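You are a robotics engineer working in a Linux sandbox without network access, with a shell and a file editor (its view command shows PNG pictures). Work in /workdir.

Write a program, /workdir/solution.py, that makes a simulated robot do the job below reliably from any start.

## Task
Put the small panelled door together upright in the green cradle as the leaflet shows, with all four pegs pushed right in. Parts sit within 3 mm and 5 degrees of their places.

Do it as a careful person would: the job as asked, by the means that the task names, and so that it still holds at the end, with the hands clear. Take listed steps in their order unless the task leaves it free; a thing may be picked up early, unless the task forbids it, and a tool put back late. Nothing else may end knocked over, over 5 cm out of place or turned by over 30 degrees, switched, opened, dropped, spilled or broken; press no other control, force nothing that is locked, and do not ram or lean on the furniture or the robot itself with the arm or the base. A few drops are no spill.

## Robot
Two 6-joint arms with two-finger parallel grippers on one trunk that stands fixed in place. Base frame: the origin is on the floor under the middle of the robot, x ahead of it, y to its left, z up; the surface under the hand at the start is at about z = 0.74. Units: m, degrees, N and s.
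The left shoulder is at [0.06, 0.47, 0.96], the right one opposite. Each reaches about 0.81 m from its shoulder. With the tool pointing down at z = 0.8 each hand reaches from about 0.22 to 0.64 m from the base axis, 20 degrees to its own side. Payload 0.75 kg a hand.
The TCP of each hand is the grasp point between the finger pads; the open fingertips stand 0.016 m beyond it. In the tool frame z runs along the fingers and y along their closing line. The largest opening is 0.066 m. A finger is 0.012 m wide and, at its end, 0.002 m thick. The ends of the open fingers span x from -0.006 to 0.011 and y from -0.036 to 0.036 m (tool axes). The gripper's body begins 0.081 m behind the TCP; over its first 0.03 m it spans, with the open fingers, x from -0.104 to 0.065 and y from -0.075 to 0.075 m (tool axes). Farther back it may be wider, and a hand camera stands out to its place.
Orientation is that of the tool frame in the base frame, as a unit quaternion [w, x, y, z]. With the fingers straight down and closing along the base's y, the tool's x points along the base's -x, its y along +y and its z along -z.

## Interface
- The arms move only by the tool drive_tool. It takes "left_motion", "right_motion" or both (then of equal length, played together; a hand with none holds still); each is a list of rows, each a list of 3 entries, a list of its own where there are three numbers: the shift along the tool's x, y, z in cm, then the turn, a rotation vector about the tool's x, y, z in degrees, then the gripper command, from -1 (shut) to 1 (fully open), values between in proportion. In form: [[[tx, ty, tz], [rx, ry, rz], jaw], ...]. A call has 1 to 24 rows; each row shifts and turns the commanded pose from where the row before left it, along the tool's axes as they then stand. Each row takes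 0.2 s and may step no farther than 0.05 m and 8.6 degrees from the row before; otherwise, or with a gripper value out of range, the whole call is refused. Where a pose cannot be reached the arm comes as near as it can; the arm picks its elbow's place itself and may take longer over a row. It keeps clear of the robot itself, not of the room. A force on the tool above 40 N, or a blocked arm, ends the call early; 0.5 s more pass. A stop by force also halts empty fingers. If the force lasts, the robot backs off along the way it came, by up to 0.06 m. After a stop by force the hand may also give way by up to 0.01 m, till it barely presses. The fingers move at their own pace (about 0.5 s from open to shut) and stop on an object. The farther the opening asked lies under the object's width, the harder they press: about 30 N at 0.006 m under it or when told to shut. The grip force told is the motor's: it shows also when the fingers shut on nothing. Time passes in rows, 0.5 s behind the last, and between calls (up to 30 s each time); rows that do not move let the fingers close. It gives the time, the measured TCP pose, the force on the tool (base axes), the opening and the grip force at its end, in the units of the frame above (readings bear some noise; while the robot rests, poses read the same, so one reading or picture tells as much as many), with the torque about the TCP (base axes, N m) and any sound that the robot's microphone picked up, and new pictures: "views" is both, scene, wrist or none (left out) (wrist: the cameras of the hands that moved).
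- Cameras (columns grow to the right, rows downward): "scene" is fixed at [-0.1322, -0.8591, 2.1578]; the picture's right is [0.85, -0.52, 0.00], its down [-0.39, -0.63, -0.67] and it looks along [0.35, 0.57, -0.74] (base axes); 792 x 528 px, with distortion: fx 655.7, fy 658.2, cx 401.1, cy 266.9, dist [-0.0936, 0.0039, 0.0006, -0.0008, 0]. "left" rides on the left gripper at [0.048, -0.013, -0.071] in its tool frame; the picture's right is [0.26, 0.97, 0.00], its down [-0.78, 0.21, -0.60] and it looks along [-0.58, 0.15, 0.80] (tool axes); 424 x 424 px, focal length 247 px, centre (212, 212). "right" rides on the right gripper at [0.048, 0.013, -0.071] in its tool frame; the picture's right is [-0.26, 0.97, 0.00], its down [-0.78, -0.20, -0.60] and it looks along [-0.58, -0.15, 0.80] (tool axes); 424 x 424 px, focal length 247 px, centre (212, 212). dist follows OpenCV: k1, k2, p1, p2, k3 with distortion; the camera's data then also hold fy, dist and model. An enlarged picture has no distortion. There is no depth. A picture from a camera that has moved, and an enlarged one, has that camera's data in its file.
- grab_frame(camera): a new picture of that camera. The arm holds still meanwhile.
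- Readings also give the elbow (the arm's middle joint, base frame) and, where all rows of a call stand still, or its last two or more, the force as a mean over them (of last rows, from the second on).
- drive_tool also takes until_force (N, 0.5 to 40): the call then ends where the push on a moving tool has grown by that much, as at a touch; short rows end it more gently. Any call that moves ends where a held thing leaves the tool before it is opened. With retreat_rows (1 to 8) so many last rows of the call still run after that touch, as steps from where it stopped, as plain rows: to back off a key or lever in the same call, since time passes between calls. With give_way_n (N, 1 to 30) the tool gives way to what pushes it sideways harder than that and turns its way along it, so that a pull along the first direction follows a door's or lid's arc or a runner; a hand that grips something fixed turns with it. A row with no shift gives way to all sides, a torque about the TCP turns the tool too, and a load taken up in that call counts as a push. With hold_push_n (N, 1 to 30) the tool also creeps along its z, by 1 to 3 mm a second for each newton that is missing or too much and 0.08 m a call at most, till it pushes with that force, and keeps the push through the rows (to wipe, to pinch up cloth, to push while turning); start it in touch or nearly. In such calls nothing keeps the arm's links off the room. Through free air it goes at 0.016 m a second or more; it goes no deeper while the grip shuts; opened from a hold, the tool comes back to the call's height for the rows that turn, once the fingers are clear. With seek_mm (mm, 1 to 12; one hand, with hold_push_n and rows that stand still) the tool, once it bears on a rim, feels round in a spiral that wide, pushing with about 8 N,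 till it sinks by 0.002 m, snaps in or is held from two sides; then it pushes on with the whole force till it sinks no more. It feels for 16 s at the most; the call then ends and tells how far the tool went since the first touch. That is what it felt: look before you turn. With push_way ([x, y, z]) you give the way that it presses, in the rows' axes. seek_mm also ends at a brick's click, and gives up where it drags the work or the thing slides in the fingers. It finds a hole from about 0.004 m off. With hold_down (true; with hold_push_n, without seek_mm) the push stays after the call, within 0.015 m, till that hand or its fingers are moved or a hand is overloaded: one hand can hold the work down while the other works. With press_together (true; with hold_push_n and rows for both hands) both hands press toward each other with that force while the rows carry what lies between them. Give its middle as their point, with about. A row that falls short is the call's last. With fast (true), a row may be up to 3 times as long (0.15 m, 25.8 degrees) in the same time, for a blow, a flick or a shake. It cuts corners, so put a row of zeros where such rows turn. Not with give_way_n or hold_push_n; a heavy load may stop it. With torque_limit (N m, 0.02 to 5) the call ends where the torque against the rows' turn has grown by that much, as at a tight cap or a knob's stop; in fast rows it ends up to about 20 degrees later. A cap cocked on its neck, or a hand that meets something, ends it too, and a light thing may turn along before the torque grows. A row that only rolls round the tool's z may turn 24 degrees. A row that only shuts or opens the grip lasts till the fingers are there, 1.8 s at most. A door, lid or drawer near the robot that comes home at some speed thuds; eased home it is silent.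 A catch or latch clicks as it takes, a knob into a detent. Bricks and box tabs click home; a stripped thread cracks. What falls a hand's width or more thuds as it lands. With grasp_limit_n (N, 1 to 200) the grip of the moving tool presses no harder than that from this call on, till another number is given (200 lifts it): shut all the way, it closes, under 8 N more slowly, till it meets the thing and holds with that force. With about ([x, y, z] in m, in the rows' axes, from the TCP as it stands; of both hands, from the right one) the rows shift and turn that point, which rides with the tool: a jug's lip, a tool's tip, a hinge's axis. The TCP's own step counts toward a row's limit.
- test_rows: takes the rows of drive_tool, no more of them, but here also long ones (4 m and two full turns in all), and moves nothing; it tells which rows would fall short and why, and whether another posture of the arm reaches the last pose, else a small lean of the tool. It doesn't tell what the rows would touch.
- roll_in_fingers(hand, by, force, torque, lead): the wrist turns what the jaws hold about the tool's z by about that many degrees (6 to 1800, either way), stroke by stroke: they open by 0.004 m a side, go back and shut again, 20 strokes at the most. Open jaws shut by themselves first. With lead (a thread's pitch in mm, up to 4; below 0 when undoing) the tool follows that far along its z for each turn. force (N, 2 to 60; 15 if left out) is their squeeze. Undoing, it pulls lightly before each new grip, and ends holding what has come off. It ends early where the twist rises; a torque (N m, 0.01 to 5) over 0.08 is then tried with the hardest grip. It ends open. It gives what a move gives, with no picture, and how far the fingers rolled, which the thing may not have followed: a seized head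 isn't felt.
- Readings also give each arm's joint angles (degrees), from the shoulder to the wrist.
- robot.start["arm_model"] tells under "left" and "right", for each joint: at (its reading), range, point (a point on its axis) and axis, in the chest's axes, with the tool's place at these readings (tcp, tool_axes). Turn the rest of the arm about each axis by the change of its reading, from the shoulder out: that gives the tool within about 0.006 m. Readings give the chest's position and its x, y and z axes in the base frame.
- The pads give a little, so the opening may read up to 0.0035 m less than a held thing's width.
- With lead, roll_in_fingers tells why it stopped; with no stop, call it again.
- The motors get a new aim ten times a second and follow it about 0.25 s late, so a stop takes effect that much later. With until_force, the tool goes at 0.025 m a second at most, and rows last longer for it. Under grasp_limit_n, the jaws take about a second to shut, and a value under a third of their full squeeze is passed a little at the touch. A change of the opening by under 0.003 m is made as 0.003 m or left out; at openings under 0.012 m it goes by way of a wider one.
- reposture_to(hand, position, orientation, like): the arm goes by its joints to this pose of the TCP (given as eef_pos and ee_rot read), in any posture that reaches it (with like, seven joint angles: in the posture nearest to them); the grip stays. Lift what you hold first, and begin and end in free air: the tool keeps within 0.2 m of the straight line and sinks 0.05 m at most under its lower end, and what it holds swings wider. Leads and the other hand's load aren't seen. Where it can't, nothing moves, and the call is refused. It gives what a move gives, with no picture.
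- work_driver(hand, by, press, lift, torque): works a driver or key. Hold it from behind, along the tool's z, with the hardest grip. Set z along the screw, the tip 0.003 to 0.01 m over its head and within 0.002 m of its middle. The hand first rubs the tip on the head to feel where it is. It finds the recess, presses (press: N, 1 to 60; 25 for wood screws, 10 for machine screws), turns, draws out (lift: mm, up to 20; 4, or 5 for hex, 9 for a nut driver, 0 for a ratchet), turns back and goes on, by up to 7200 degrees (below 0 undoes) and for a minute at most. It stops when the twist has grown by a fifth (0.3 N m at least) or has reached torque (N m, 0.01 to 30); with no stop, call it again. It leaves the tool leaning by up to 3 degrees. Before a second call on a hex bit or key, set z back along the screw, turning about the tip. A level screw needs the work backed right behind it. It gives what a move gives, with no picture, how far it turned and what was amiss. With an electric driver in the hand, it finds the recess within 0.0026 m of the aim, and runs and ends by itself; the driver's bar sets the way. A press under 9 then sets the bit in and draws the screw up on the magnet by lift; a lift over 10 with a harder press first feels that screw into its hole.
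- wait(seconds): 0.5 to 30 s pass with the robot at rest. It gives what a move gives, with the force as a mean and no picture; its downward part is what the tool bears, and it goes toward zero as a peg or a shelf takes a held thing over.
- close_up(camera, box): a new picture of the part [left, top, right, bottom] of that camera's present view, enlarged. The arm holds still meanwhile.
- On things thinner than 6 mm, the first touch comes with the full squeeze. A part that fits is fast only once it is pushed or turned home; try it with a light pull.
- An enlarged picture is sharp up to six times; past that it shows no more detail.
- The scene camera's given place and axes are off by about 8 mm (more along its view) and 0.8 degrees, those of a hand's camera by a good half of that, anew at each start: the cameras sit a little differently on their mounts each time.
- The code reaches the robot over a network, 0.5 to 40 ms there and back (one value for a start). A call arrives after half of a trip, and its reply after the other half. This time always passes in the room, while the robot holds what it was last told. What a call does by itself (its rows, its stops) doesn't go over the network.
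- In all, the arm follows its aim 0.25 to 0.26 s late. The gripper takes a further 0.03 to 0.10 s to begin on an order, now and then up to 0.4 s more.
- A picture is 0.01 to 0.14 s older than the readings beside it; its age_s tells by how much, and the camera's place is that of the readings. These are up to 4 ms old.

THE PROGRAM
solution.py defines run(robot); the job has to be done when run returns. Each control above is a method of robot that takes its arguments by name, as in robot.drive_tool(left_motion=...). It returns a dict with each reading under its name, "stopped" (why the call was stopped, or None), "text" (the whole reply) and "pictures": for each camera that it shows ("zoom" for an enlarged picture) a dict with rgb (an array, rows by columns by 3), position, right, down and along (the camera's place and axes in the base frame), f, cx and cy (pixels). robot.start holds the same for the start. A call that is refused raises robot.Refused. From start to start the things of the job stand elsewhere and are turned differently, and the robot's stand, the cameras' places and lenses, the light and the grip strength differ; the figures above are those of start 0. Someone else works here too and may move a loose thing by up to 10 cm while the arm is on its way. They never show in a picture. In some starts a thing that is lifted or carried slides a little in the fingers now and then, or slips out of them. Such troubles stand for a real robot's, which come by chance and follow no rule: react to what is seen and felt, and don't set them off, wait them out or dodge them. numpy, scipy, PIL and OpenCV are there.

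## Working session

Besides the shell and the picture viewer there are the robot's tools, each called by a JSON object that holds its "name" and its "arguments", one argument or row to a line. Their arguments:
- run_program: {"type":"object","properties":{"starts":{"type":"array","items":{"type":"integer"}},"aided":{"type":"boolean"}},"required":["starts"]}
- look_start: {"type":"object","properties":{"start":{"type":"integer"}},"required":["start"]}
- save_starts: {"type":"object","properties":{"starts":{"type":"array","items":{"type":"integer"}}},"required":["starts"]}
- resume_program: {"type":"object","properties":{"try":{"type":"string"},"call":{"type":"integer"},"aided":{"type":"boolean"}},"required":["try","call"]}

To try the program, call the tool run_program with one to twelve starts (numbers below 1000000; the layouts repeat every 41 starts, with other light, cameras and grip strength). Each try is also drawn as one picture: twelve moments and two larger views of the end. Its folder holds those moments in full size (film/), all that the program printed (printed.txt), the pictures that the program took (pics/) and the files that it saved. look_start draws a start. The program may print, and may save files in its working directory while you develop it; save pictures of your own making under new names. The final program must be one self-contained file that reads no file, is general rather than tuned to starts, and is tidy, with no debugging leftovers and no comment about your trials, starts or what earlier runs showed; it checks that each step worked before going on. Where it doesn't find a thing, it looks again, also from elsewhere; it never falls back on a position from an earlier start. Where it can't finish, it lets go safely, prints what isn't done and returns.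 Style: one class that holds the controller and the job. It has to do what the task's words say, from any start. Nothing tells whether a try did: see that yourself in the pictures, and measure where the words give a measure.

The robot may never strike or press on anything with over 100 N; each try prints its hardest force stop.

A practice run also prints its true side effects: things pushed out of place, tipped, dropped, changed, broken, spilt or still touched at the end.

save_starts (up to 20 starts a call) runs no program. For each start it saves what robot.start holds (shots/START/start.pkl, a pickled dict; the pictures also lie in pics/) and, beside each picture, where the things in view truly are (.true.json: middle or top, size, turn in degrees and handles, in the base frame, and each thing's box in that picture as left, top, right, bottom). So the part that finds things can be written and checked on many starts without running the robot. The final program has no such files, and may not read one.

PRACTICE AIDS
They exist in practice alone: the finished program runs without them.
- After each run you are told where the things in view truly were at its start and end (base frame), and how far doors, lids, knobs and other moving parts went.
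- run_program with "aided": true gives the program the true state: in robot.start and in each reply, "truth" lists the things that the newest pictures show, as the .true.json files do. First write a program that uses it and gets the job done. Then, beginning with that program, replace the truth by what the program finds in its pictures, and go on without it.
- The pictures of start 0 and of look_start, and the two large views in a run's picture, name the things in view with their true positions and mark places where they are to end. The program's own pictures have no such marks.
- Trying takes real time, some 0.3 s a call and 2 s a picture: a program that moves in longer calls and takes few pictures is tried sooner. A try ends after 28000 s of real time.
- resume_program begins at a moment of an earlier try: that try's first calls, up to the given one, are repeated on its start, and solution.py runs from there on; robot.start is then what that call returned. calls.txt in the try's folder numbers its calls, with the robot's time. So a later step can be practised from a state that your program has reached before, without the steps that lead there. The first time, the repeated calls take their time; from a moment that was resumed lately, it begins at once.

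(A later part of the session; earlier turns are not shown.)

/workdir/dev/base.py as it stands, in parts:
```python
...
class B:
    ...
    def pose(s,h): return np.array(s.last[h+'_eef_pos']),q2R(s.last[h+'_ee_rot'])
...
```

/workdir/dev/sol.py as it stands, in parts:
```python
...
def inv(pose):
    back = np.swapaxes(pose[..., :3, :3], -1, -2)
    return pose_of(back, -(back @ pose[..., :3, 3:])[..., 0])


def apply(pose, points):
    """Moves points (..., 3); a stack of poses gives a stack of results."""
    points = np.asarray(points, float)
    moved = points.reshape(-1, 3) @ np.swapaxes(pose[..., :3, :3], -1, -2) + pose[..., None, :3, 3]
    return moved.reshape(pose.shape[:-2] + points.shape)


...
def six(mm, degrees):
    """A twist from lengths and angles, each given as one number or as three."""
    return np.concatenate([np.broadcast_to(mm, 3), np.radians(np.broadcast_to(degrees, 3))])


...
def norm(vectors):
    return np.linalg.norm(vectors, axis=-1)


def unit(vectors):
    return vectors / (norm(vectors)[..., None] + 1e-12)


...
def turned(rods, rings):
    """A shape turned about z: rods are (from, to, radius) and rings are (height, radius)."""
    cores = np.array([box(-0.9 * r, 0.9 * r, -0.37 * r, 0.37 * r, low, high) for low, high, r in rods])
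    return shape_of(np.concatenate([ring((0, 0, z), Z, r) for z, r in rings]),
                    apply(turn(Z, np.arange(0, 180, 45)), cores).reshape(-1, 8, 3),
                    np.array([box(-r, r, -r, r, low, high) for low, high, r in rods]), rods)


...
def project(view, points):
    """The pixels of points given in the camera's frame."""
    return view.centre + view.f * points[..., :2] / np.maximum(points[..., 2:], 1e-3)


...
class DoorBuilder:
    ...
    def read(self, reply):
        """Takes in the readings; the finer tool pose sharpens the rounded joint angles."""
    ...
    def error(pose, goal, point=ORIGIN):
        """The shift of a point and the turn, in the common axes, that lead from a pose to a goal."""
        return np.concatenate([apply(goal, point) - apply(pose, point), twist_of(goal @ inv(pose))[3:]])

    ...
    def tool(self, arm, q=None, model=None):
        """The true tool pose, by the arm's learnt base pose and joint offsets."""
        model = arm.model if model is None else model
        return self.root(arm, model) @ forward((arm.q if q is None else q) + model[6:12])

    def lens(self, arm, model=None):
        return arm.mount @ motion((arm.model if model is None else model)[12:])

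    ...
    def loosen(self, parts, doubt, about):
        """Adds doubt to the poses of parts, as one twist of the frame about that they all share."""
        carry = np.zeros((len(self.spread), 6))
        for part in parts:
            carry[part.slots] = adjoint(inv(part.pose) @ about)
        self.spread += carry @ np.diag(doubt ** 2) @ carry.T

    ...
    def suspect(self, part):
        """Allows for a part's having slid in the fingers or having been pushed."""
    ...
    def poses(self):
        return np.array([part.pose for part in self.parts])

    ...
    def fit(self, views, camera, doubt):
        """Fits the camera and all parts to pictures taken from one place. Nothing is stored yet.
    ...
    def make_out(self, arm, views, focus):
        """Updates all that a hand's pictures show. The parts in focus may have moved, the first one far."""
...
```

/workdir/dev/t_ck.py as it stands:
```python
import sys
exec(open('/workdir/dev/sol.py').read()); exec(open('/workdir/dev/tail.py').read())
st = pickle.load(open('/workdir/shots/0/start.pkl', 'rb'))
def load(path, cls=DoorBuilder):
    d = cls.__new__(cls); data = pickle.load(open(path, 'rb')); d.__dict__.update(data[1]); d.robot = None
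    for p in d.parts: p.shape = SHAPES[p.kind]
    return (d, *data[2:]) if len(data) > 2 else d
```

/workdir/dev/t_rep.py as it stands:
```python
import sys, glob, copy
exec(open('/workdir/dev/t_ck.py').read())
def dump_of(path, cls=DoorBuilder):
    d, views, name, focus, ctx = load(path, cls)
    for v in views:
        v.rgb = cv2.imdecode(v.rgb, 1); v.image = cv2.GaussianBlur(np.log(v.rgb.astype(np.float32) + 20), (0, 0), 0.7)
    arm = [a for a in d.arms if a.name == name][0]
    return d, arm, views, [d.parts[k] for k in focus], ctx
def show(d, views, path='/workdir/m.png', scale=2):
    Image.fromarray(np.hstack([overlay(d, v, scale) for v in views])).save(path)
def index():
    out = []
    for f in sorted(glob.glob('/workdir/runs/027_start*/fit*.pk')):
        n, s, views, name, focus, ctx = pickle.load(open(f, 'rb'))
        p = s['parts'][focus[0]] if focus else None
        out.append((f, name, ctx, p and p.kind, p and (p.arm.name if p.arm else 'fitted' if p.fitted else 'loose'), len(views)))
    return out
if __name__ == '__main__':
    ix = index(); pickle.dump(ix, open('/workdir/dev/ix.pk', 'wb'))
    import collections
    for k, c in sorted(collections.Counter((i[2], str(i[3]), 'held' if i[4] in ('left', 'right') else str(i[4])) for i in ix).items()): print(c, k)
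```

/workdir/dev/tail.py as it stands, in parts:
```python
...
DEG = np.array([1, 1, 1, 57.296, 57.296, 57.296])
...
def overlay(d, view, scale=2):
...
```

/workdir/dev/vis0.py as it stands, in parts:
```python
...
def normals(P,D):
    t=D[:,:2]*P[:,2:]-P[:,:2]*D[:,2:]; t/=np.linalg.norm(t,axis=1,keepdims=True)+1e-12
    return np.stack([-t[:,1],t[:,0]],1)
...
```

View /workdir/m.png

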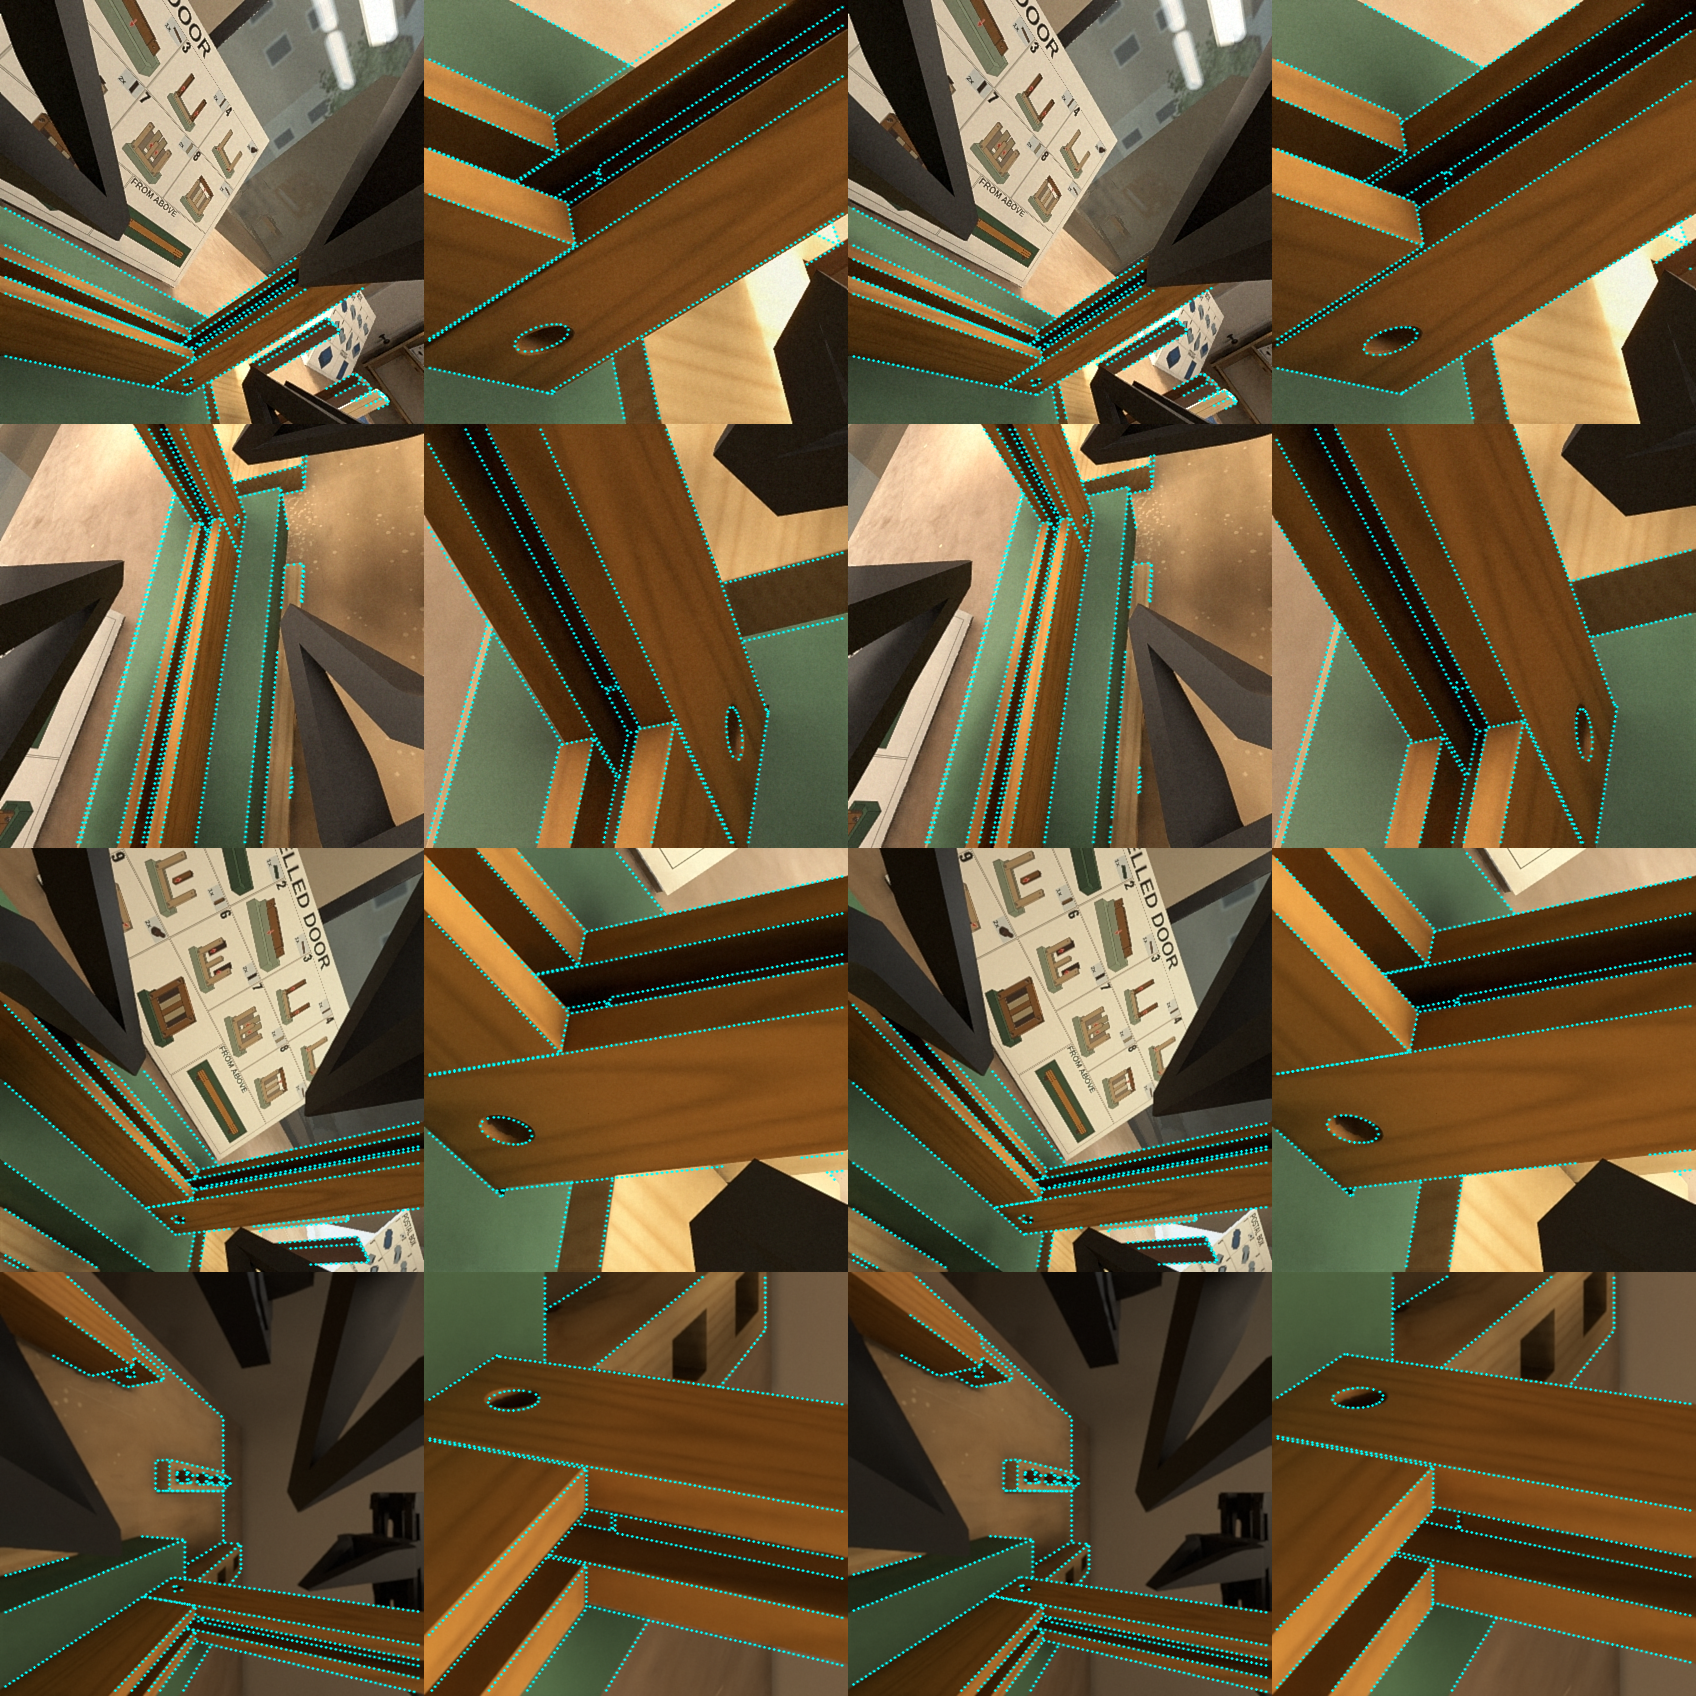

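```bash
cd /workdir/dev; sed -i 's/027_start\*/028_start*/' t_rep.py; python3 t_rep.py | cut -c1-150 | head -70; cat r4.py
```

```text
28 ('find/find/take_stock', 'None', 'None')
28 ('inspect/aim_to_drop/fit_light_panel', 'None', 'None')
37 ('inspect/approach/fit_dark_panel', 'None', 'None')
40 ('inspect/approach/fit_light_panel', 'None', 'None')
19 ('inspect/approach/fit_top_rail', 'None', 'None')
11 ('inspect/enter/fit_light_panel', 'None', 'None')
3 ('inspect/enter/fit_top_rail', 'None', 'None')
18 ('inspect/fit_dark_panel/attempt', 'None', 'None')
18 ('inspect/fit_light_panel/attempt', 'None', 'None')
18 ('inspect/fit_top_rail/attempt', 'None', 'None')
1 ('inspect/lower/fit_light_panel', 'None', 'None')
9 ('inspect/lower/fit_top_rail', 'None', 'None')
10 ('sees/attempt/attempt', 'bottom rail', 'fitted')
9 ('sees/attempt/attempt', 'muntin', 'fitted')
37 ('sees/attempt/attempt', 'panel', 'fitted')
39 ('sees/attempt/attempt', 'peg', 'fitted')
21 ('sees/attempt/attempt', 'stile', 'fitted')
9 ('sees/attempt/attempt', 'top rail', 'fitted')
44 ('sees/examine/assemble', 'peg', 'fitted')
2 ('sees/examine/find', 'bottom rail', 'loose')
2 ('sees/examine/find', 'peg', 'loose')
12 ('sees/examine/find', 'top rail', 'loose')
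2 ('sees/examine/take_stock', 'panel', 'fitted')
3 ('sees/examine/take_stock', 'panel', 'loose')
6 ('sees/examine/take_stock', 'peg', 'fitted')
2 ('sees/examine/take_stock', 'peg', 'loose')
4 ('sees/examine/take_stock', 'stile', 'fitted')
8 ('sees/examine/take_stock', 'top rail', 'loose')
19 ('sees/inspect/aim_to_drop', 'bottom rail', 'held')
10 ('sees/inspect/aim_to_drop', 'muntin', 'held')
28 ('sees/inspect/aim_to_drop', 'panel', 'held')
20 ('sees/inspect/approach', 'bottom rail', 'held')
18 ('sees/inspect/approach', 'muntin', 'held')
77 ('sees/inspect/approach', 'panel', 'held')
76 ('sees/inspect/approach', 'peg', 'held')
41 ('sees/inspect/approach', 'stile', 'held')
19 ('sees/inspect/approach', 'top rail', 'held')
11 ('sees/inspect/enter', 'panel', 'held')
2 ('sees/inspect/enter', 'peg', 'held')
3 ('sees/inspect/enter', 'top rail', 'held')
18 ('sees/inspect/fit_dark_panel', 'panel', 'held')
18 ('sees/inspect/fit_light_panel', 'panel', 'held')
18 ('sees/inspect/fit_top_rail', 'top rail', 'held')
9 ('sees/inspect/lower', 'muntin', 'held')
1 ('sees/inspect/lower', 'panel', 'held')
47 ('sees/inspect/lower', 'peg', 'held')
21 ('sees/inspect/lower', 'stile', 'held')
9 ('sees/inspect/lower', 'top rail', 'held')
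11 ('sees/take/take', 'bottom rail', 'loose')
9 ('sees/take/take', 'muntin', 'loose')
2 ('sees/take/take', 'panel', 'fitted')
14 ('sees/take/take', 'panel', 'held')
38 ('sees/take/take', 'panel', 'loose')
4 ('sees/take/take', 'peg', 'fitted')
36 ('sees/take/take', 'peg', 'loose')
1 ('sees/take/take', 'stile', 'fitted')
10 ('sees/take/take', 'stile', 'held')
20 ('sees/take/take', 'stile', 'loose')
12 ('sees/take/take', 'top rail', 'loose')
3 ('shade/<lambda>/work', 'None', 'None')
140 ('survey/work/run', 'None', 'None')
exec(open('/workdir/dev/t_rep.py').read().split("if __name__")[0])
ix = pickle.load(open('ix.pk', 'rb'))
for f, name, ctx, kind, state, n in ix:
    if eval(sys.argv[1]):
        d, arm, views, focus, _ = dump_of(f); p = focus[0]; was = p.pose
        if len(sys.argv) > 2: exec(sys.argv[2])
        ok = d.make_out(arm, views, focus)
        print(f[14:], ctx, kind, f'{ok} {p.support and round(p.support, 2)} {d.error(was, p.pose, p.shape.middle) * DEG}', flush=True)
```

```bash
cd /workdir/dev; cat > t_gam.py <<'EOF'
exec(open('/workdir/dev/t_rep.py').read().split("if __name__")[0])
ix = pickle.load(open('ix.pk', 'rb'))
GAMMA = 0
old = find_edges
def find_edges(view, pixels, normals, radii):
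    if not GAMMA: return old(view, pixels, normals, radii)
    reach = int(np.ceil(radii.max()))
    steps = np.arange(-reach - 2, reach + 3)
    line = pixels[:, None] + steps[:, None] * normals[:, None]
    colour = 0
    for aside in range(-2, 3):
        spots = (line + aside * normals[:, None, ::-1] * [1, -1]).astype(np.float32)
        colour = colour + cv2.remap(view.image, spots[..., 0], spots[..., 1], cv2.INTER_LINEAR,
                                    borderMode=cv2.BORDER_REPLICATE)
    strength = norm(colour[:, 3:-1] - colour[:, 1:-3]) / 10
    light = np.exp(GAMMA * colour / 5)
    slope = norm(light[:, 2:] - light[:, :-2])
    before, here, after, steps = slope[:, :-2], slope[:, 1:-1], slope[:, 2:], steps[2:-2]
    peaks = (here >= before) & (here > after) & (strength > 0.02) & (abs(steps) <= radii[:, None] + 0.5)
    merit = peaks * np.sqrt(np.minimum(strength, 0.3)) * np.exp(-0.5 * (steps / (0.6 * radii[:, None])) ** 2)
    best = (np.arange(len(merit)), merit.argmax(1))
    between = 0.5 * (before[best] - after[best]) / np.minimum(before[best] - 2 * here[best] + after[best], -1e-9)
    return steps[best[1]] + between, merit[best] > 0
G = (0, 0.7, 1.4, 2.2)
for kind in sys.argv[1:]:
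  rows = []
  for f, name, ctx, k, state, n in ix:
    if ctx == 'sees/attempt/attempt' and k == kind:
        row = []
        d, arm, views, focus, _ = dump_of(f); p = focus[0]; was = p.pose
        camera = d.tool(arm) @ d.lens(arm); los = unit(apply(was, p.shape.middle) - camera[:3, 3])
        d.suspect(p)
        for GAMMA in G:
            d.random = np.random.default_rng(0)
            r = d.fit(views, camera, np.diag(six(0.7, 0.15) ** 2))
            e = d.error(was, r.poses[p.number], p.shape.middle)
            row.append((e[:3] @ los, r.quality, r.support[p.number]))
        rows.append(row); print(f[14:], np.array(row).T.ravel(), flush=True)
  rows = np.array(rows); print(kind, 'mean', rows.mean(0).T, 'sd', rows.std(0).T[0])
EOF
python3 t_gam.py stile
```

```text
028_start14/fit0158.pk [4.05 3.53 3.22 3.04 0.92 0.93 0.92 0.88 0.9  0.9  0.87 0.84]
028_start14/fit0199.pk [ 0.35  0.03 -0.07 -0.07  0.88  0.9   0.89  0.88  0.82  0.85  0.84  0.82]
028_start15/fit0159.pk [ 1.4   0.69  0.04 -0.57  0.9   0.9   0.9   0.88  0.85  0.83  0.84  0.83]
028_start15/fit0199.pk [4.62 4.2  3.96 3.9  0.95 0.94 0.93 0.91 0.96 0.95 0.92 0.87]
028_start16/fit0141.pk [2.69 2.49 0.27 0.1  0.93 0.93 0.91 0.9  0.91 0.91 0.9  0.89]
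028_start16/fit0182.pk [-0.11 -0.04 -0.09 -0.21  0.87  0.89  0.88  0.86  0.86  0.89  0.87  0.85]
028_start17/fit0131.pk [1.75 1.21 0.65 0.03 0.92 0.9  0.87 0.85 0.88 0.87 0.85 0.84]
028_start17/fit0165.pk [ 2.8  -0.34 -0.6  -1.43  0.92  0.91  0.9   0.89  0.86  0.86  0.83  0.8 ]
028_start18/fit0210.pk [1.58 1.27 0.74 0.49 0.91 0.92 0.92 0.92 0.89 0.91 0.91 0.91]
028_start18/fit0245.pk [2.04 0.82 0.71 1.13 0.94 0.93 0.93 0.93 0.93 0.92 0.92 0.91]
028_start19/fit0141.pk [2.87 2.27 1.9  2.03 0.93 0.92 0.92 0.9  0.93 0.91 0.9  0.9 ]
028_start19/fit0176.pk [2.46 0.83 0.49 0.75 0.89 0.89 0.89 0.87 0.85 0.85 0.84 0.84]
028_start3/fit0131.pk [2.95 2.36 1.82 1.37 0.95 0.95 0.94 0.93 0.93 0.92 0.91 0.9 ]
028_start3/fit0166.pk [0.7  0.3  0.7  0.63 0.84 0.86 0.89 0.88 0.75 0.77 0.85 0.85]
028_start45/fit0136.pk [2.1  1.34 1.22 0.68 0.91 0.92 0.92 0.91 0.9  0.91 0.91 0.89]
028_start45/fit0162.pk [3.6  3.24 2.27 0.78 0.82 0.84 0.85 0.84 0.84 0.87 0.86 0.86]
028_start45/fit0198.pk [2.3  1.71 1.1  0.92 0.88 0.91 0.91 0.91 0.89 0.9  0.92 0.91]
028_start46/fit0134.pk [3.06 2.41 2.2  2.27 0.91 0.91 0.91 0.9  0.9  0.9  0.88 0.86]
028_start46/fit0169.pk [1.88 1.85 1.14 0.78 0.91 0.9  0.9  0.9  0.91 0.92 0.92 0.9 ]
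028_start7/fit0156.pk [1.26 1.05 0.6  0.31 0.87 0.87 0.88 0.87 0.79 0.84 0.84 0.83]
028_start7/fit0195.pk [2.71 2.67 2.79 3.13 0.93 0.93 0.93 0.91 0.91 0.93 0.93 0.9 ]
stile mean [[2.24 1.61 1.19 0.96]
 [0.9  0.91 0.9  0.89]
 [0.88 0.89 0.88 0.87]] sd [1.14 1.2  1.15 1.27]
```

```bash
cd /workdir/dev; (python3 t_gam.py peg > g1.txt &  python3 t_gam.py panel muntin "top rail" "bottom rail" > g2.txt; wait); cat g1.txt; grep -A2 mean g2.txt
```

```text
028_start14/fit0312.pk [-1.   -1.26 -1.29 -1.09  0.91  0.91  0.9   0.88  0.77  0.79  0.73  0.73]
028_start14/fit0711.pk [-1.15 -1.3  -1.51 -1.59  0.84  0.84  0.84  0.84  0.76  0.74  0.73  0.72]
028_start14/fit0746.pk [-0.36 -0.61 -0.46 -0.9   0.85  0.87  0.87  0.85  0.71  0.71  0.69  0.66]
028_start15/fit0238.pk [-1.16 -0.98 -1.13 -0.98  0.85  0.87  0.86  0.86  0.8   0.74  0.74  0.69]
028_start15/fit0288.pk [-1.94 -1.34 -1.12 -1.03  0.89  0.89  0.89  0.88  0.78  0.75  0.75  0.71]
028_start15/fit0711.pk [-1.95 -2.02 -1.92 -2.04  0.88  0.88  0.88  0.85  0.75  0.74  0.76  0.71]
028_start15/fit0750.pk [-3.06 -3.29 -3.46 -3.44  0.69  0.69  0.69  0.68  0.68  0.66  0.65  0.69]
028_start15/fit0798.pk [-1.65 -0.63 -0.6  -0.79  0.86  0.84  0.84  0.86  0.66  0.65  0.68  0.69]
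028_start16/fit0221.pk [0.63 0.97 1.37 1.52 0.85 0.87 0.87 0.86 0.71 0.74 0.75 0.75]
028_start16/fit0254.pk [2.26 2.32 2.22 2.25 0.86 0.85 0.85 0.84 0.83 0.81 0.79 0.75]
028_start16/fit0784.pk [-0.85 -1.01 -1.21 -1.31  0.86  0.83  0.82  0.83  0.79  0.76  0.72  0.71]
028_start16/fit0817.pk [-1.31 -1.45 -1.74 -2.02  0.89  0.88  0.88  0.86  0.74  0.74  0.75  0.72]
028_start17/fit0202.pk [-0.87 -0.88 -0.43 -0.19  0.86  0.87  0.85  0.84  0.74  0.76  0.73  0.71]
028_start17/fit0241.pk [1.24 1.67 1.36 1.23 0.87 0.87 0.86 0.86 0.63 0.67 0.62 0.61]
028_start17/fit0663.pk [-5.83 -5.74 -5.56 -5.67  0.65  0.62  0.63  0.63  0.68  0.65  0.61  0.66]
028_start17/fit0689.pk [-0.78 -0.79 -0.78 -0.96  0.84  0.89  0.8   0.8   0.69  0.75  0.74  0.72]
028_start17/fit0722.pk [-1.   -0.98 -1.2  -1.25  0.85  0.84  0.85  0.85  0.7   0.67  0.67  0.7 ]
028_start18/fit0293.pk [-1.54 -1.73 -1.63 -1.23  0.83  0.83  0.82  0.82  0.73  0.69  0.66  0.67]
028_start18/fit0335.pk [-0.48 -0.36 -0.58 -0.65  0.87  0.89  0.88  0.87  0.71  0.75  0.74  0.69]
028_start18/fit0703.pk [-2.43 -2.24 -2.34 -1.83  0.87  0.87  0.86  0.85  0.69  0.71  0.7   0.67]
028_start18/fit0740.pk [-1.13 -1.07 -1.35 -1.35  0.83  0.84  0.75  0.76  0.74  0.72  0.72  0.71]
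028_start19/fit0216.pk [0.97 1.42 1.37 1.64 0.82 0.85 0.84 0.82 0.71 0.69 0.7  0.68]
028_start19/fit0251.pk [-0.03 -0.04  0.06 -0.13  0.79  0.79  0.79  0.78  0.78  0.78  0.77  0.72]
028_start19/fit0728.pk [-0.51 -1.1  -1.1  -0.91  0.86  0.85  0.85  0.8   0.75  0.68  0.71  0.69]
028_start19/fit0765.pk [-1.28 -1.15 -2.05 -2.29  0.81  0.73  0.67  0.7   0.71  0.73  0.72  0.73]
028_start45/fit0242.pk [-1.38 -1.09 -0.78 -0.01  0.82  0.85  0.86  0.83  0.78  0.76  0.74  0.73]
028_start45/fit0281.pk [-0.92 -0.65 -0.61 -0.58  0.85  0.88  0.88  0.87  0.73  0.72  0.71  0.69]
028_start45/fit0654.pk [-0.72 -0.87 -1.03 -1.27  0.87  0.88  0.88  0.86  0.69  0.66  0.66  0.68]
028_start45/fit0787.pk [-1.48 -1.71 -1.68 -1.75  0.8   0.81  0.82  0.8   0.72  0.72  0.72  0.7 ]
028_start45/fit0821.pk [-1.67 -1.43 -1.64 -1.57  0.82  0.83  0.86  0.84  0.7   0.72  0.71  0.68]
028_start46/fit0205.pk [0.85 1.02 0.42 0.49 0.82 0.81 0.81 0.82 0.55 0.61 0.63 0.6 ]
028_start46/fit0247.pk [-0.9  -0.79 -0.68 -0.77  0.87  0.88  0.88  0.86  0.74  0.7   0.71  0.69]
028_start46/fit0637.pk [-3.58 -3.55 -3.5  -3.56  0.84  0.82  0.82  0.8   0.62  0.63  0.68  0.7 ]
028_start46/fit0672.pk [-1.22 -1.23 -1.52 -1.85  0.86  0.85  0.84  0.84  0.69  0.71  0.72  0.71]
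028_start7/fit0236.pk [-0.7  -0.82 -0.42 -0.07  0.83  0.84  0.84  0.83  0.85  0.84  0.82  0.8 ]
028_start7/fit0275.pk [-0.45 -0.4  -0.59 -0.45  0.89  0.89  0.88  0.87  0.81  0.81  0.79  0.81]
028_start7/fit0770.pk [-3.03 -3.38 -3.57 -3.89  0.56  0.56  0.55  0.53  0.67  0.73  0.72  0.73]
028_start7/fit0803.pk [ 0.89  0.46 -0.15 -0.17  0.89  0.9   0.89  0.89  0.68  0.73  0.74  0.72]
028_start7/fit0840.pk [-1.03 -1.18 -1.31 -1.22  0.71  0.7   0.69  0.7   0.76  0.75  0.73  0.7 ]
peg mean [[-1.04 -1.01 -1.08 -1.07]
 [ 0.83  0.83  0.82  0.81]
 [ 0.72  0.72  0.72  0.7 ]] sd [1.39 1.44 1.42 1.48]
panel mean [[ 0.04 -0.05 -0.25 -0.42]
 [ 0.91  0.91  0.91  0.9 ]
 [ 0.98  0.98  0.98  0.98]] sd [1.58 1.36 1.27 1.38]
--
muntin mean [[ 0.24 -0.11 -0.42 -0.64]
 [ 0.91  0.91  0.91  0.91]
 [ 0.96  0.96  0.96  0.95]] sd [0.72 0.56 0.48 0.5 ]
--
top rail mean [[-0.63 -0.41 -0.1   0.22]
 [ 0.77  0.76  0.75  0.74]
 [ 0.81  0.81  0.82  0.82]] sd [1.96 1.91 1.67 1.45]
--
bottom rail mean [[-0.48 -0.39 -0.22 -0.01]
 [ 0.89  0.9   0.9   0.89]
 [ 0.9   0.92  0.92  0.93]] sd [0.23 0.22 0.21 0.26]
```

```bash
cd /workdir/dev; cat > r6.py <<'EOF'
exec(open('/workdir/dev/t_rep.py').read().split("if __name__")[0])
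ims = []
for f in sys.argv[1:]:
    d, arm, views, focus, _ = dump_of('/workdir/runs/' + f); p = focus[0]; was = p.pose
    ok = d.make_out(arm, views, focus); v = views[-1]
    u = project(v, apply(inv(v.camera), apply(p.pose, p.shape.middle))).astype(int).clip(100, 324)
    raw = cv2.resize(v.rgb, None, fx=2, fy=2, interpolation=cv2.INTER_CUBIC); ov = overlay(d, v, 2)
    if v.camera[:3, 1][2] > 0: ov = ov[::-1, ::-1]
    raw = (255 * (raw / 255) ** 0.6).astype(np.uint8)
    ims.append(np.vstack([i[2 * u[1] - 200:2 * u[1] + 200, 2 * u[0] - 200:2 * u[0] + 200] for i in (raw, ov)]))
    print(f, ok, p.support, d.error(was, p.pose, p.shape.middle) * DEG)
Image.fromarray(np.hstack(ims)).save('/workdir/m.png')
EOF
python3 r6.py 028_start17/fit0663.pk 028_start46/fit0637.pk 028_start15/fit0750.pk 028_start7/fit0770.pk 028_start16/fit0254.pk
```

```text
028_start17/fit0663.pk True 0.744054360127474 [-9.6  -1.91  0.21  0.04 -3.96  0.4 ]
028_start46/fit0637.pk True 0.6838487972430257 [-2.87 -1.5   0.95  0.   -3.32  1.74]
028_start15/fit0750.pk True 0.7213592232939674 [-8.62  0.12 -0.48  0.02 -5.08  0.26]
028_start7/fit0770.pk True 0.7463848720717867 [-8.47 -0.97 -0.5   0.03 -0.94  0.89]
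028_start16/fit0254.pk True 0.7768786127077819 [ 0.07 -0.48 -0.1   0.09 -4.95 -3.51]
```

View /workdir/m.png

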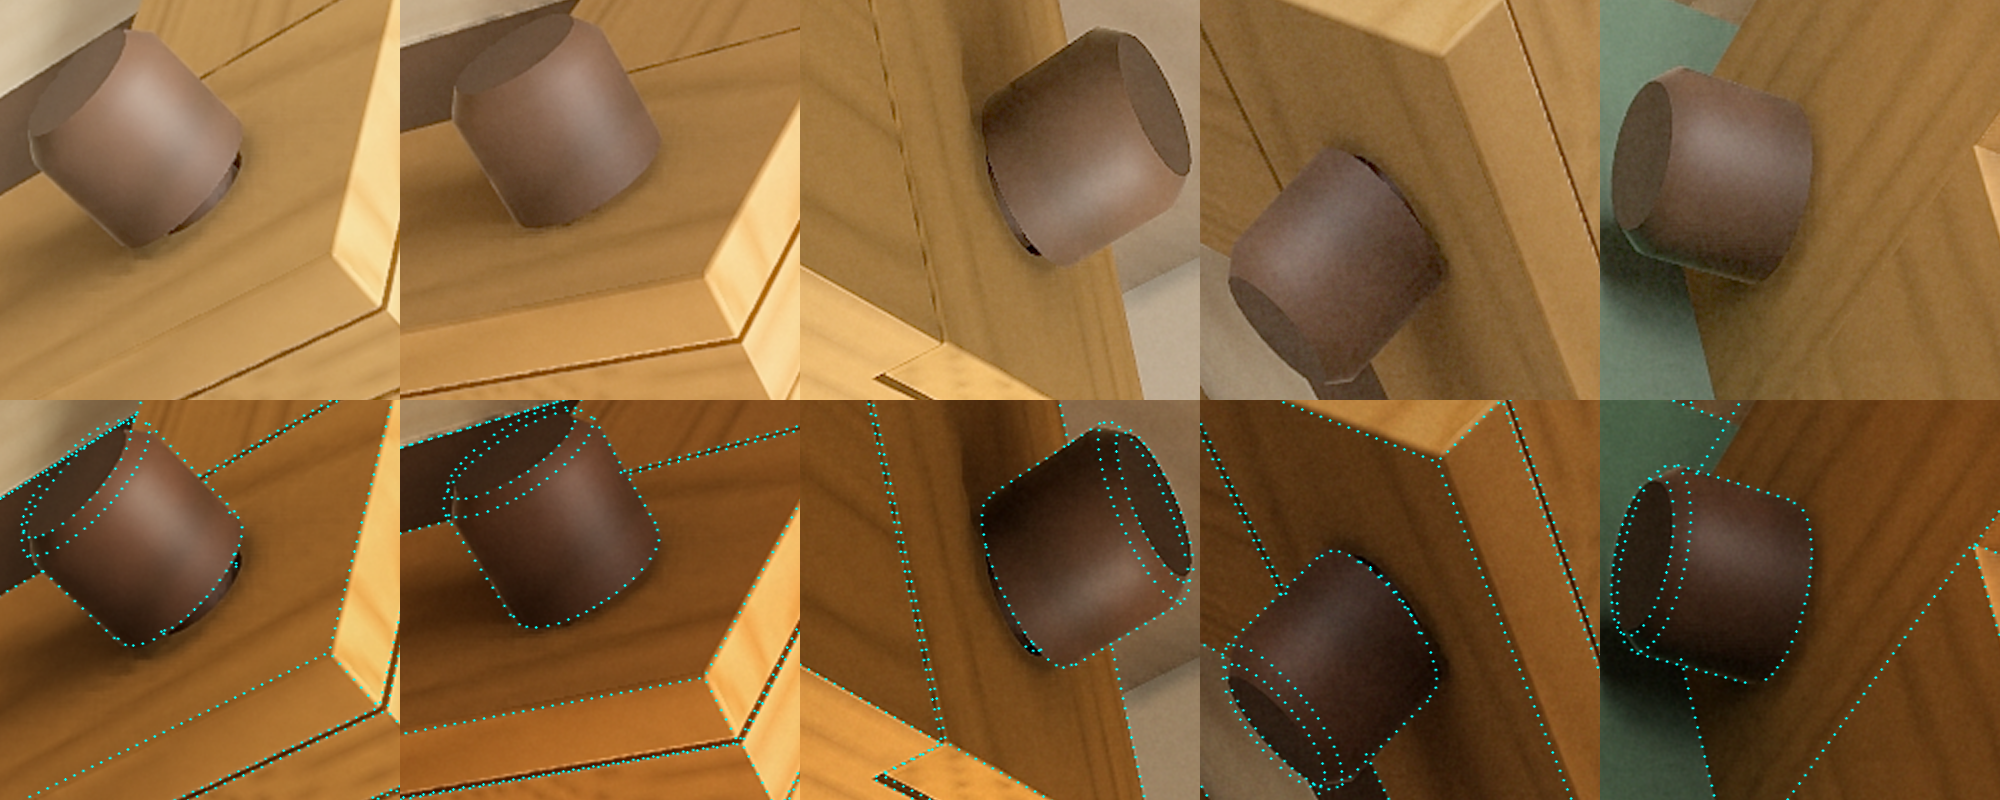

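```bash
cd /workdir/dev; for s in 46 17 15 7 45 16; do echo "== $s"; grep -v "stops so far" ../runs/028_start$s/log.txt | grep -E "(plan|SETBACK|REPAIR|STEP|SLIDE|lowered).*|" | awk '/plan (left|right) upper peg/{on=1} on' | grep -E "plan|SETBACK|REPAIR|STEP|SLIDE|lowered" | cut -c1-215; done
```

```text
== 46
[605 t=1294 r=1133] plan right upper peg  cost 8.2 lift 0 dt=2.2 [('left', 14.0, array([-0.,  0., 22.]), array([-0.,  0., -1.]))] None
[631 t=1355 r=1178]     lowered [ 1.51 -0.3  -0.2  -0.03 -0.04 -0.12] F [ 0.5 -2.5 -0.5] w 12.2
[637 t=1362 r=1195] STEP 11 True offset [ 0.98 -1.48  1.69  1.13 -2.89  0.05] peg true [  -7. -107.  228.] yaw -49.0 tilt 93 est-true [-0.76 -1.73  0.76] rot [  1.27 -92.77   1.11]
[638 t=1365 r=1206] plan left upper peg  cost 8.3 lift 0 dt=2.2 [('left', 14.0, array([-0.,  0., 22.]), array([-0.,  0., -1.]))] None
[666 t=1431 r=1257]     lowered [ 1.46 -0.07  0.37 -0.15 -0.03 -0.11] F [-2.1  3.5  1.6] w 12.6
[672 t=1436 r=1266] STEP 12 True offset [ 0.12  0.13  0.45 -0.76 -4.25  0.17] peg true [ -7. 107. 228.] yaw 83.0 tilt 93 est-true [0.24 0.35 0.12] rot [ -0.4  -94.33  -0.5 ]
== 17
[616 t=1316 r=1172] plan right upper peg  cost 8.4 lift 0 dt=1.3 [('left', 14.0, array([ 2., -1., 22.]), array([ 0.12, -0.05, -0.99]))] None
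[646 t=1383 r=1221]     lowered [ 2.06 -0.31  0.28 -0.25 -0.01  0.23] F [-4.7  9.1  1.5] w 12.7
[651 t=1394 r=1235]     lowered [ 1.11 -1.56  0.97  0.12 -0.05 -0.36] F [-3.1  2.9  0.3] w 12.7
[657 t=1407 r=1258]     lowered [ 1.89 -3.01  1.56 -0.22 -0.31 -0.41] F [-6.   4.9  2.9] w 12.7
[663 t=1415 r=1286] SETBACK right upper peg 0 the peg did not settle in its place | offset [ 1.17 -2.08  2.84  1.07 -2.13 -0.42]
[666 t=1421 r=1302] plan right upper peg engaged cost 7.7 lift 0 dt=1.7 [('right', 14.0, array([-1.,  2., 22.]), array([ 0., -0., -1.]))] None
[683 t=1467 r=1332]     lowered [ 1.3   0.75  0.64  0.62 -0.75 -0.09] F [-2.7 -2.7  0.2] w 12.7
[689 t=1474 r=1344] STEP 11 True offset [ 0.15 -0.1   0.39  1.27 -4.93 -0.07] peg true [  -6. -108.  228.] yaw 60.0 tilt 93 est-true [-0.34  0.22 -0.01] rot [  1.03 -94.93   0.98]
[690 t=1477 r=1349] plan left upper peg  cost 8.2 lift 0 dt=1.4 [('left', 14.0, array([ 0.,  0., 22.]), array([-0.,  0., -1.]))] None
[716 t=1536 r=1388]     lowered [ 1.95  0.17  0.19 -0.32 -0.2  -0.01] F [-3.7  3.6  0.8] w 12.7
[722 t=1542 r=1398] STEP 12 True offset [-0.08 -0.39  0.41 -1.98 -4.17 -0.11] peg true [ -7. 107. 228.] yaw 85.0 tilt 93 est-true [-0.07 -0.94 -0.09] rot [ -1.6  -94.22  -1.93]
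== 15
[671 t=1361 r=1273] plan right upper peg  cost 8.5 lift 0 dt=3.3 [('left', 14.0, array([ 2., -1., 22.]), array([ 0.12, -0.05, -0.99]))] None
[705 t=1439 r=1338]     lowered [ 1.14 -1.22  1.16  0.04 -0.1  -0.06] F [-0.5 -0.1  0.4] w 12.5
[711 t=1446 r=1349] STEP 11 True offset [ 0.46 -0.48  0.79 -0.35 -5.12 -0.01] peg true [  -7. -108.  228.] yaw -84.0 tilt 93 est-true [ 0.   -0.17  0.06] rot [  0.06 -95.12  -0.14]
[712 t=1450 r=1354] plan left upper peg  cost 8.1 lift 0 dt=2.4 [('left', 14.0, array([-0.,  0., 22.]), array([-0.,  0., -1.]))] None
[740 t=1515 r=1406]     lowered [ 1.88 -0.02  0.35 -0.16 -0.1   0.11] F [-2.8  4.1  0.9] w 12.5
[744 t=1523 r=1422]     lowered [ 2.83  0.14  0.97 -0.38  0.23  0.23] F [-1.2 -1.6 -3.6] w 12.5
[750 t=1530 r=1435] SETBACK left upper peg 0 the peg did not settle in its place | offset [ 0.75 -1.94  2.42  0.12 -3.16 -0.48]
[755 t=1539 r=1442] STEP 12 True offset [-0.14 -0.05  1.52  0.55 -3.37 -0.8 ] peg true [ -7. 106. 228.] yaw 80.0 tilt 93 est-true [-0.48 -0.56 -0.11] rot [  1.07 -93.39  -0.07]
[769 t=1562 r=1469] REPAIR right upper peg [-0.21 -0.36  3.23 -0.7  -8.51 -0.08]
[773 t=1570 r=1484] plan right upper peg engaged cost 7.5 lift 0 dt=2.8 [('right', 14.0, array([ 0.,  0., 22.]), array([ 0., -0., -1.]))] None
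[792 t=1623 r=1530]     lowered [ 1.99  0.57  0.87  0.21  0.03 -0.14] F [ 0.   1.7 -4.1] w 12.5
[798 t=1629 r=1538] STEP 11 True offset [ 0.29  0.12  0.95 -2.12 -5.24  0.03] peg true [  -7. -108.  228.] yaw -88.0 tilt 93 est-true [ 0.08 -0.22  0.15] rot [ -2.25 -95.08  -2.42]
== 7
[722 t=1556 r=1520] plan right upper peg  cost 8.8 lift 0 dt=1.9 [('left', 14.0, array([ 2., -1., 22.]), array([ 0.24, -0.1 , -0.97]))] None
[752 t=1627 r=1574]     lowered [ 1.17 -1.16  1.11  0.07 -0.16 -0.14] F [ 0.6 -2.5  1.6] w 12.5
[758 t=1642 r=1594]     lowered [-0.3  -2.73  1.68  0.06 -0.4  -0.29] F [-2.6  1.6  2.4] w 12.5
[764 t=1654 r=1611]     lowered [ 1.07 -3.02  1.93 -0.44 -0.18 -0.27] F [ 0.3 -4.1  0.7] w 12.5
[770 t=1665 r=1630] SLIDE peg 3.0
[770 t=1665 r=1631] STEP 11 True offset [-1.66  1.42  0.7   2.48  1.33  0.81] peg true [  -7. -108.  228.] yaw -72.0 tilt 93 est-true [ 0.42  1.25 -1.8 ] rot [  1.2  -88.7    1.63]
[771 t=1671 r=1633] REPAIR right lower peg [-0.27 -1.48  1.95  1.72  0.1   0.47]
[775 t=1676 r=1638] plan right lower peg engaged cost 8.6 lift 0 dt=0.5 [('right', 14.0, array([ 0.,  0., 22.]), array([-0.26,  0.  , -0.97]))] None
[797 t=1735 r=1681]     lowered [ 0.49  0.22  0.14  0.24 -0.23 -0.19] F [-1.4  2.2 -3.8] w 12.5
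[803 t=1742 r=1689] STEP 3 True offset [-1.37 -0.04  0.11 -0.82  1.16  0.04] peg true [  -5. -107.   58.] yaw 91.0 tilt 93 est-true [-0.21 -0.78 -1.27] rot [ -0.07 -88.39  -0.49]
[803 t=1742 r=1691] plan left upper peg  cost 8.1 lift 0 dt=2.1 [('left', 14.0, array([-0.,  0., 22.]), array([-0.,  0., -1.]))] None
[834 t=1815 r=1740]     lowered [ 2.69  0.23 -0.24 -0.05 -0.16  0.16] F [-3.9  5.2  1.3] w 12.5
[840 t=1823 r=1751] STEP 12 True offset [-0.39  0.42  0.64  0.85 -4.98  0.06] peg true [ -6. 106. 228.] yaw 73.0 tilt 93 est-true [-0.02  1.87 -0.86] rot [  0.73 -95.03   0.72]
== 45
[756 t=1604 r=1444] plan right upper peg  cost 8.1 lift 0 dt=2.6 [('left', 14.0, array([ 0.,  0., 22.]), array([ 0.,  0., -1.]))] None
[781 t=1664 r=1487]     lowered [ 1.84  0.19 -0.   -0.02 -0.12  0.03] F [-3.7  7.6  1.4] w 12.6
[787 t=1672 r=1501] STEP 11 True offset [ 0.21 -0.34  0.54 -2.15 -4.23  0.  ] peg true [  -6. -108.  228.] yaw 76.0 tilt 93 est-true [-0.15 -0.05  0.24] rot [ -1.21 -94.15  -1.56]
[788 t=1675 r=1507] plan left upper peg  cost 8.3 lift 0 dt=1.8 [('left', 14.0, array([ 0.,  0., 22.]), array([-0.,  0., -1.]))] None
[815 t=1737 r=1552]     lowered [ 1.94  0.16  0.07 -0.09 -0.11 -0.07] F [-3.6  2.4  1.2] w 12.6
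[821 t=1744 r=1562] STEP 12 True offset [ 0.09 -0.38  0.72 -1.6  -3.56  0.18] peg true [ -6. 106. 228.] yaw 88.0 tilt 93 est-true [-0.18 -0.06 -0.01] rot [ -1.26 -93.39  -1.01]
== 16
[750 t=1688 r=1681] plan right upper peg  cost 8.7 lift 0 dt=2.6 [('left', 14.0, array([-2.,  0., 22.]), array([ 0.13,  0.  , -0.99]))] None
[778 t=1754 r=1727]     lowered [ 1.85 -1.28  1.43 -0.33 -0.   -0.15] F [ 2.  -5.9 -0.2] w 12.7
[784 t=1763 r=1741] STEP 11 True offset [ 0.08  0.33  0.7   0.03 -5.4   0.08] peg true [  -6. -107.  228.] yaw -64.0 tilt 93 est-true [ 0.11  0.24 -0.51] rot [  0.39 -95.17   0.49]
[785 t=1766 r=1744] plan left upper peg  cost 8.1 lift 0 dt=2.0 [('left', 14.0, array([ 0.,  0., 22.]), array([-0.,  0., -1.]))] None
[811 t=1827 r=1785]     lowered [ 2.19 -0.25 -0.21 -0.12 -0.02 -0.07] F [-4.1  4.3  2.4] w 12.7
[817 t=1835 r=1796] STEP 12 True offset [-0.34  0.38  0.36  1.38 -4.73  0.21] peg true [ -7. 106. 228.] yaw 88.0 tilt 93 est-true [ 0.51  0.61 -0.33] rot [  1.25 -94.6    1.45]
[835 t=1867 r=1821] REPAIR left upper peg [ 0.2   0.98  2.44  3.69 -4.68  0.2 ]
[839 t=1874 r=1828] STEP 12 True offset [ 0.21  0.47  0.87  3.52 -4.22  0.01] peg true [ -7. 106. 228.] yaw 88.0 tilt 93 est-true [0.15 0.4  0.2 ] rot [  2.59 -94.02   2.91]
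```

```bash
cd /workdir/dev; cat > t_pegfit.py <<'EOF'
exec(open('/workdir/dev/t_rep.py').read().split("if __name__")[0])
ix = pickle.load(open('ix.pk', 'rb'))
files = [f for f, name, ctx, k, state, n in ix if ctx in ('sees/examine/assemble', 'sees/attempt/attempt') and k == 'peg'][int(sys.argv[1])::6]
data = [dump_of(f) for f in files]
for d, arm, views, focus, _ in data:
    d.make_out(arm, views, focus); d.cam = views[0].camera; d.suspect(focus[0]); d.loosen([focus[0]], six(1, 2), focus[0].pose)
    d.spread[focus[0].slots, focus[0].slots] *= 0.3 
    d.spread[focus[0].slots, :focus[0].slots.start] = 0; d.spread[:focus[0].slots.start, focus[0].slots] = 0
    d.spread[focus[0].slots, focus[0].slots.stop:] = 0; d.spread[focus[0].slots.stop:, focus[0].slots] = 0
for z1, r2, top, R in eval(sys.argv[2]):
    shape = turned([(2, 19, 4), (19, z1, R)], [(0, 2.4), (19, R), (z1, R), (top, r2)])
    out = []
    for d, arm, views, focus, _ in data:
        p = focus[0]; p.shape = shape
        r = d.fit(views, d.cam, np.diag(six(0.3, 0.05) ** 2))
        stile = min(d.parts[4:6], key=lambda s: norm((s.pose - p.pose)[:2, 3]))
        rel = inv(r.poses[stile.number]) @ r.poses[p.number]; head = apply(rel, (0, 0, 19)); los = unit(apply(p.pose, (0, 0, 25)) - d.cam[:3, 3])
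        out.append((r.support[p.number], abs(head[0]) - 10, head[1] * np.sign(stile.pose[:3, 1] @ los), (head[2] + 50) % 170 - 72, np.degrees(np.arccos(abs(rel[0, 2])))))
    print(z1, r2, top, R, 'mean', np.mean(out, 0), 'median', np.median(out, 0), 'sd', np.std(out, 0), flush=True)
EOF
(python3 t_pegfit.py 0 "[(30,6,31,7),(29.5,5.5,31,7),(29,5,31,7),(29.3,5.3,31,7)]" > g1.txt & python3 t_pegfit.py 0 "[(29,5.5,31,7),(29.5,5.2,31,7),(29.5,5.5,31,7.1),(29.7,5.5,31.2,7)]" > g2.txt; wait); cat g1.txt g2.txt
```

```text
30 6 31 7 mean [ 0.74  1.17 -0.71 -0.12  5.33] median [ 0.75  0.97 -0.84 -0.02  5.19] sd [0.04 0.78 0.75 0.3  1.45]
29.5 5.5 31 7 mean [ 0.78  1.5  -1.04  0.05  3.73] median [ 0.78  1.15 -1.15  0.11  3.8 ] sd [0.04 0.84 0.6  0.2  1.16]
29 5 31 7 mean [ 0.77  1.94 -1.43  0.3   3.32] median [ 0.77  1.61 -1.5   0.29  3.25] sd [0.05 0.95 0.71 0.28 1.39]
29.3 5.3 31 7 mean [ 0.79  1.69 -1.22  0.16  3.41] median [ 0.79  1.31 -1.32  0.2   3.51] sd [0.04 0.88 0.64 0.23 1.17]
29 5.5 31 7 mean [ 0.8   1.55 -1.11  0.11  3.79] median [ 0.79  1.16 -1.24  0.16  3.89] sd [0.05 0.85 0.61 0.21 1.12]
29.5 5.2 31 7 mean [ 0.78  1.78 -1.26  0.2   3.34] median [ 0.79  1.4  -1.33  0.23  3.46] sd [0.05 0.9  0.62 0.22 1.24]
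29.5 5.5 31 7.1 mean [ 0.77  1.36 -0.73 -0.16  3.65] median [ 0.79  1.06 -0.88 -0.14  3.75] sd [0.05 0.81 0.56 0.16 1.13]
29.7 5.5 31.2 7 mean [ 0.79  1.01 -0.34 -0.36  3.79] median [ 0.78  0.73 -0.47 -0.34  3.77] sd [0.03 0.82 0.58 0.18 1.1 ]
```

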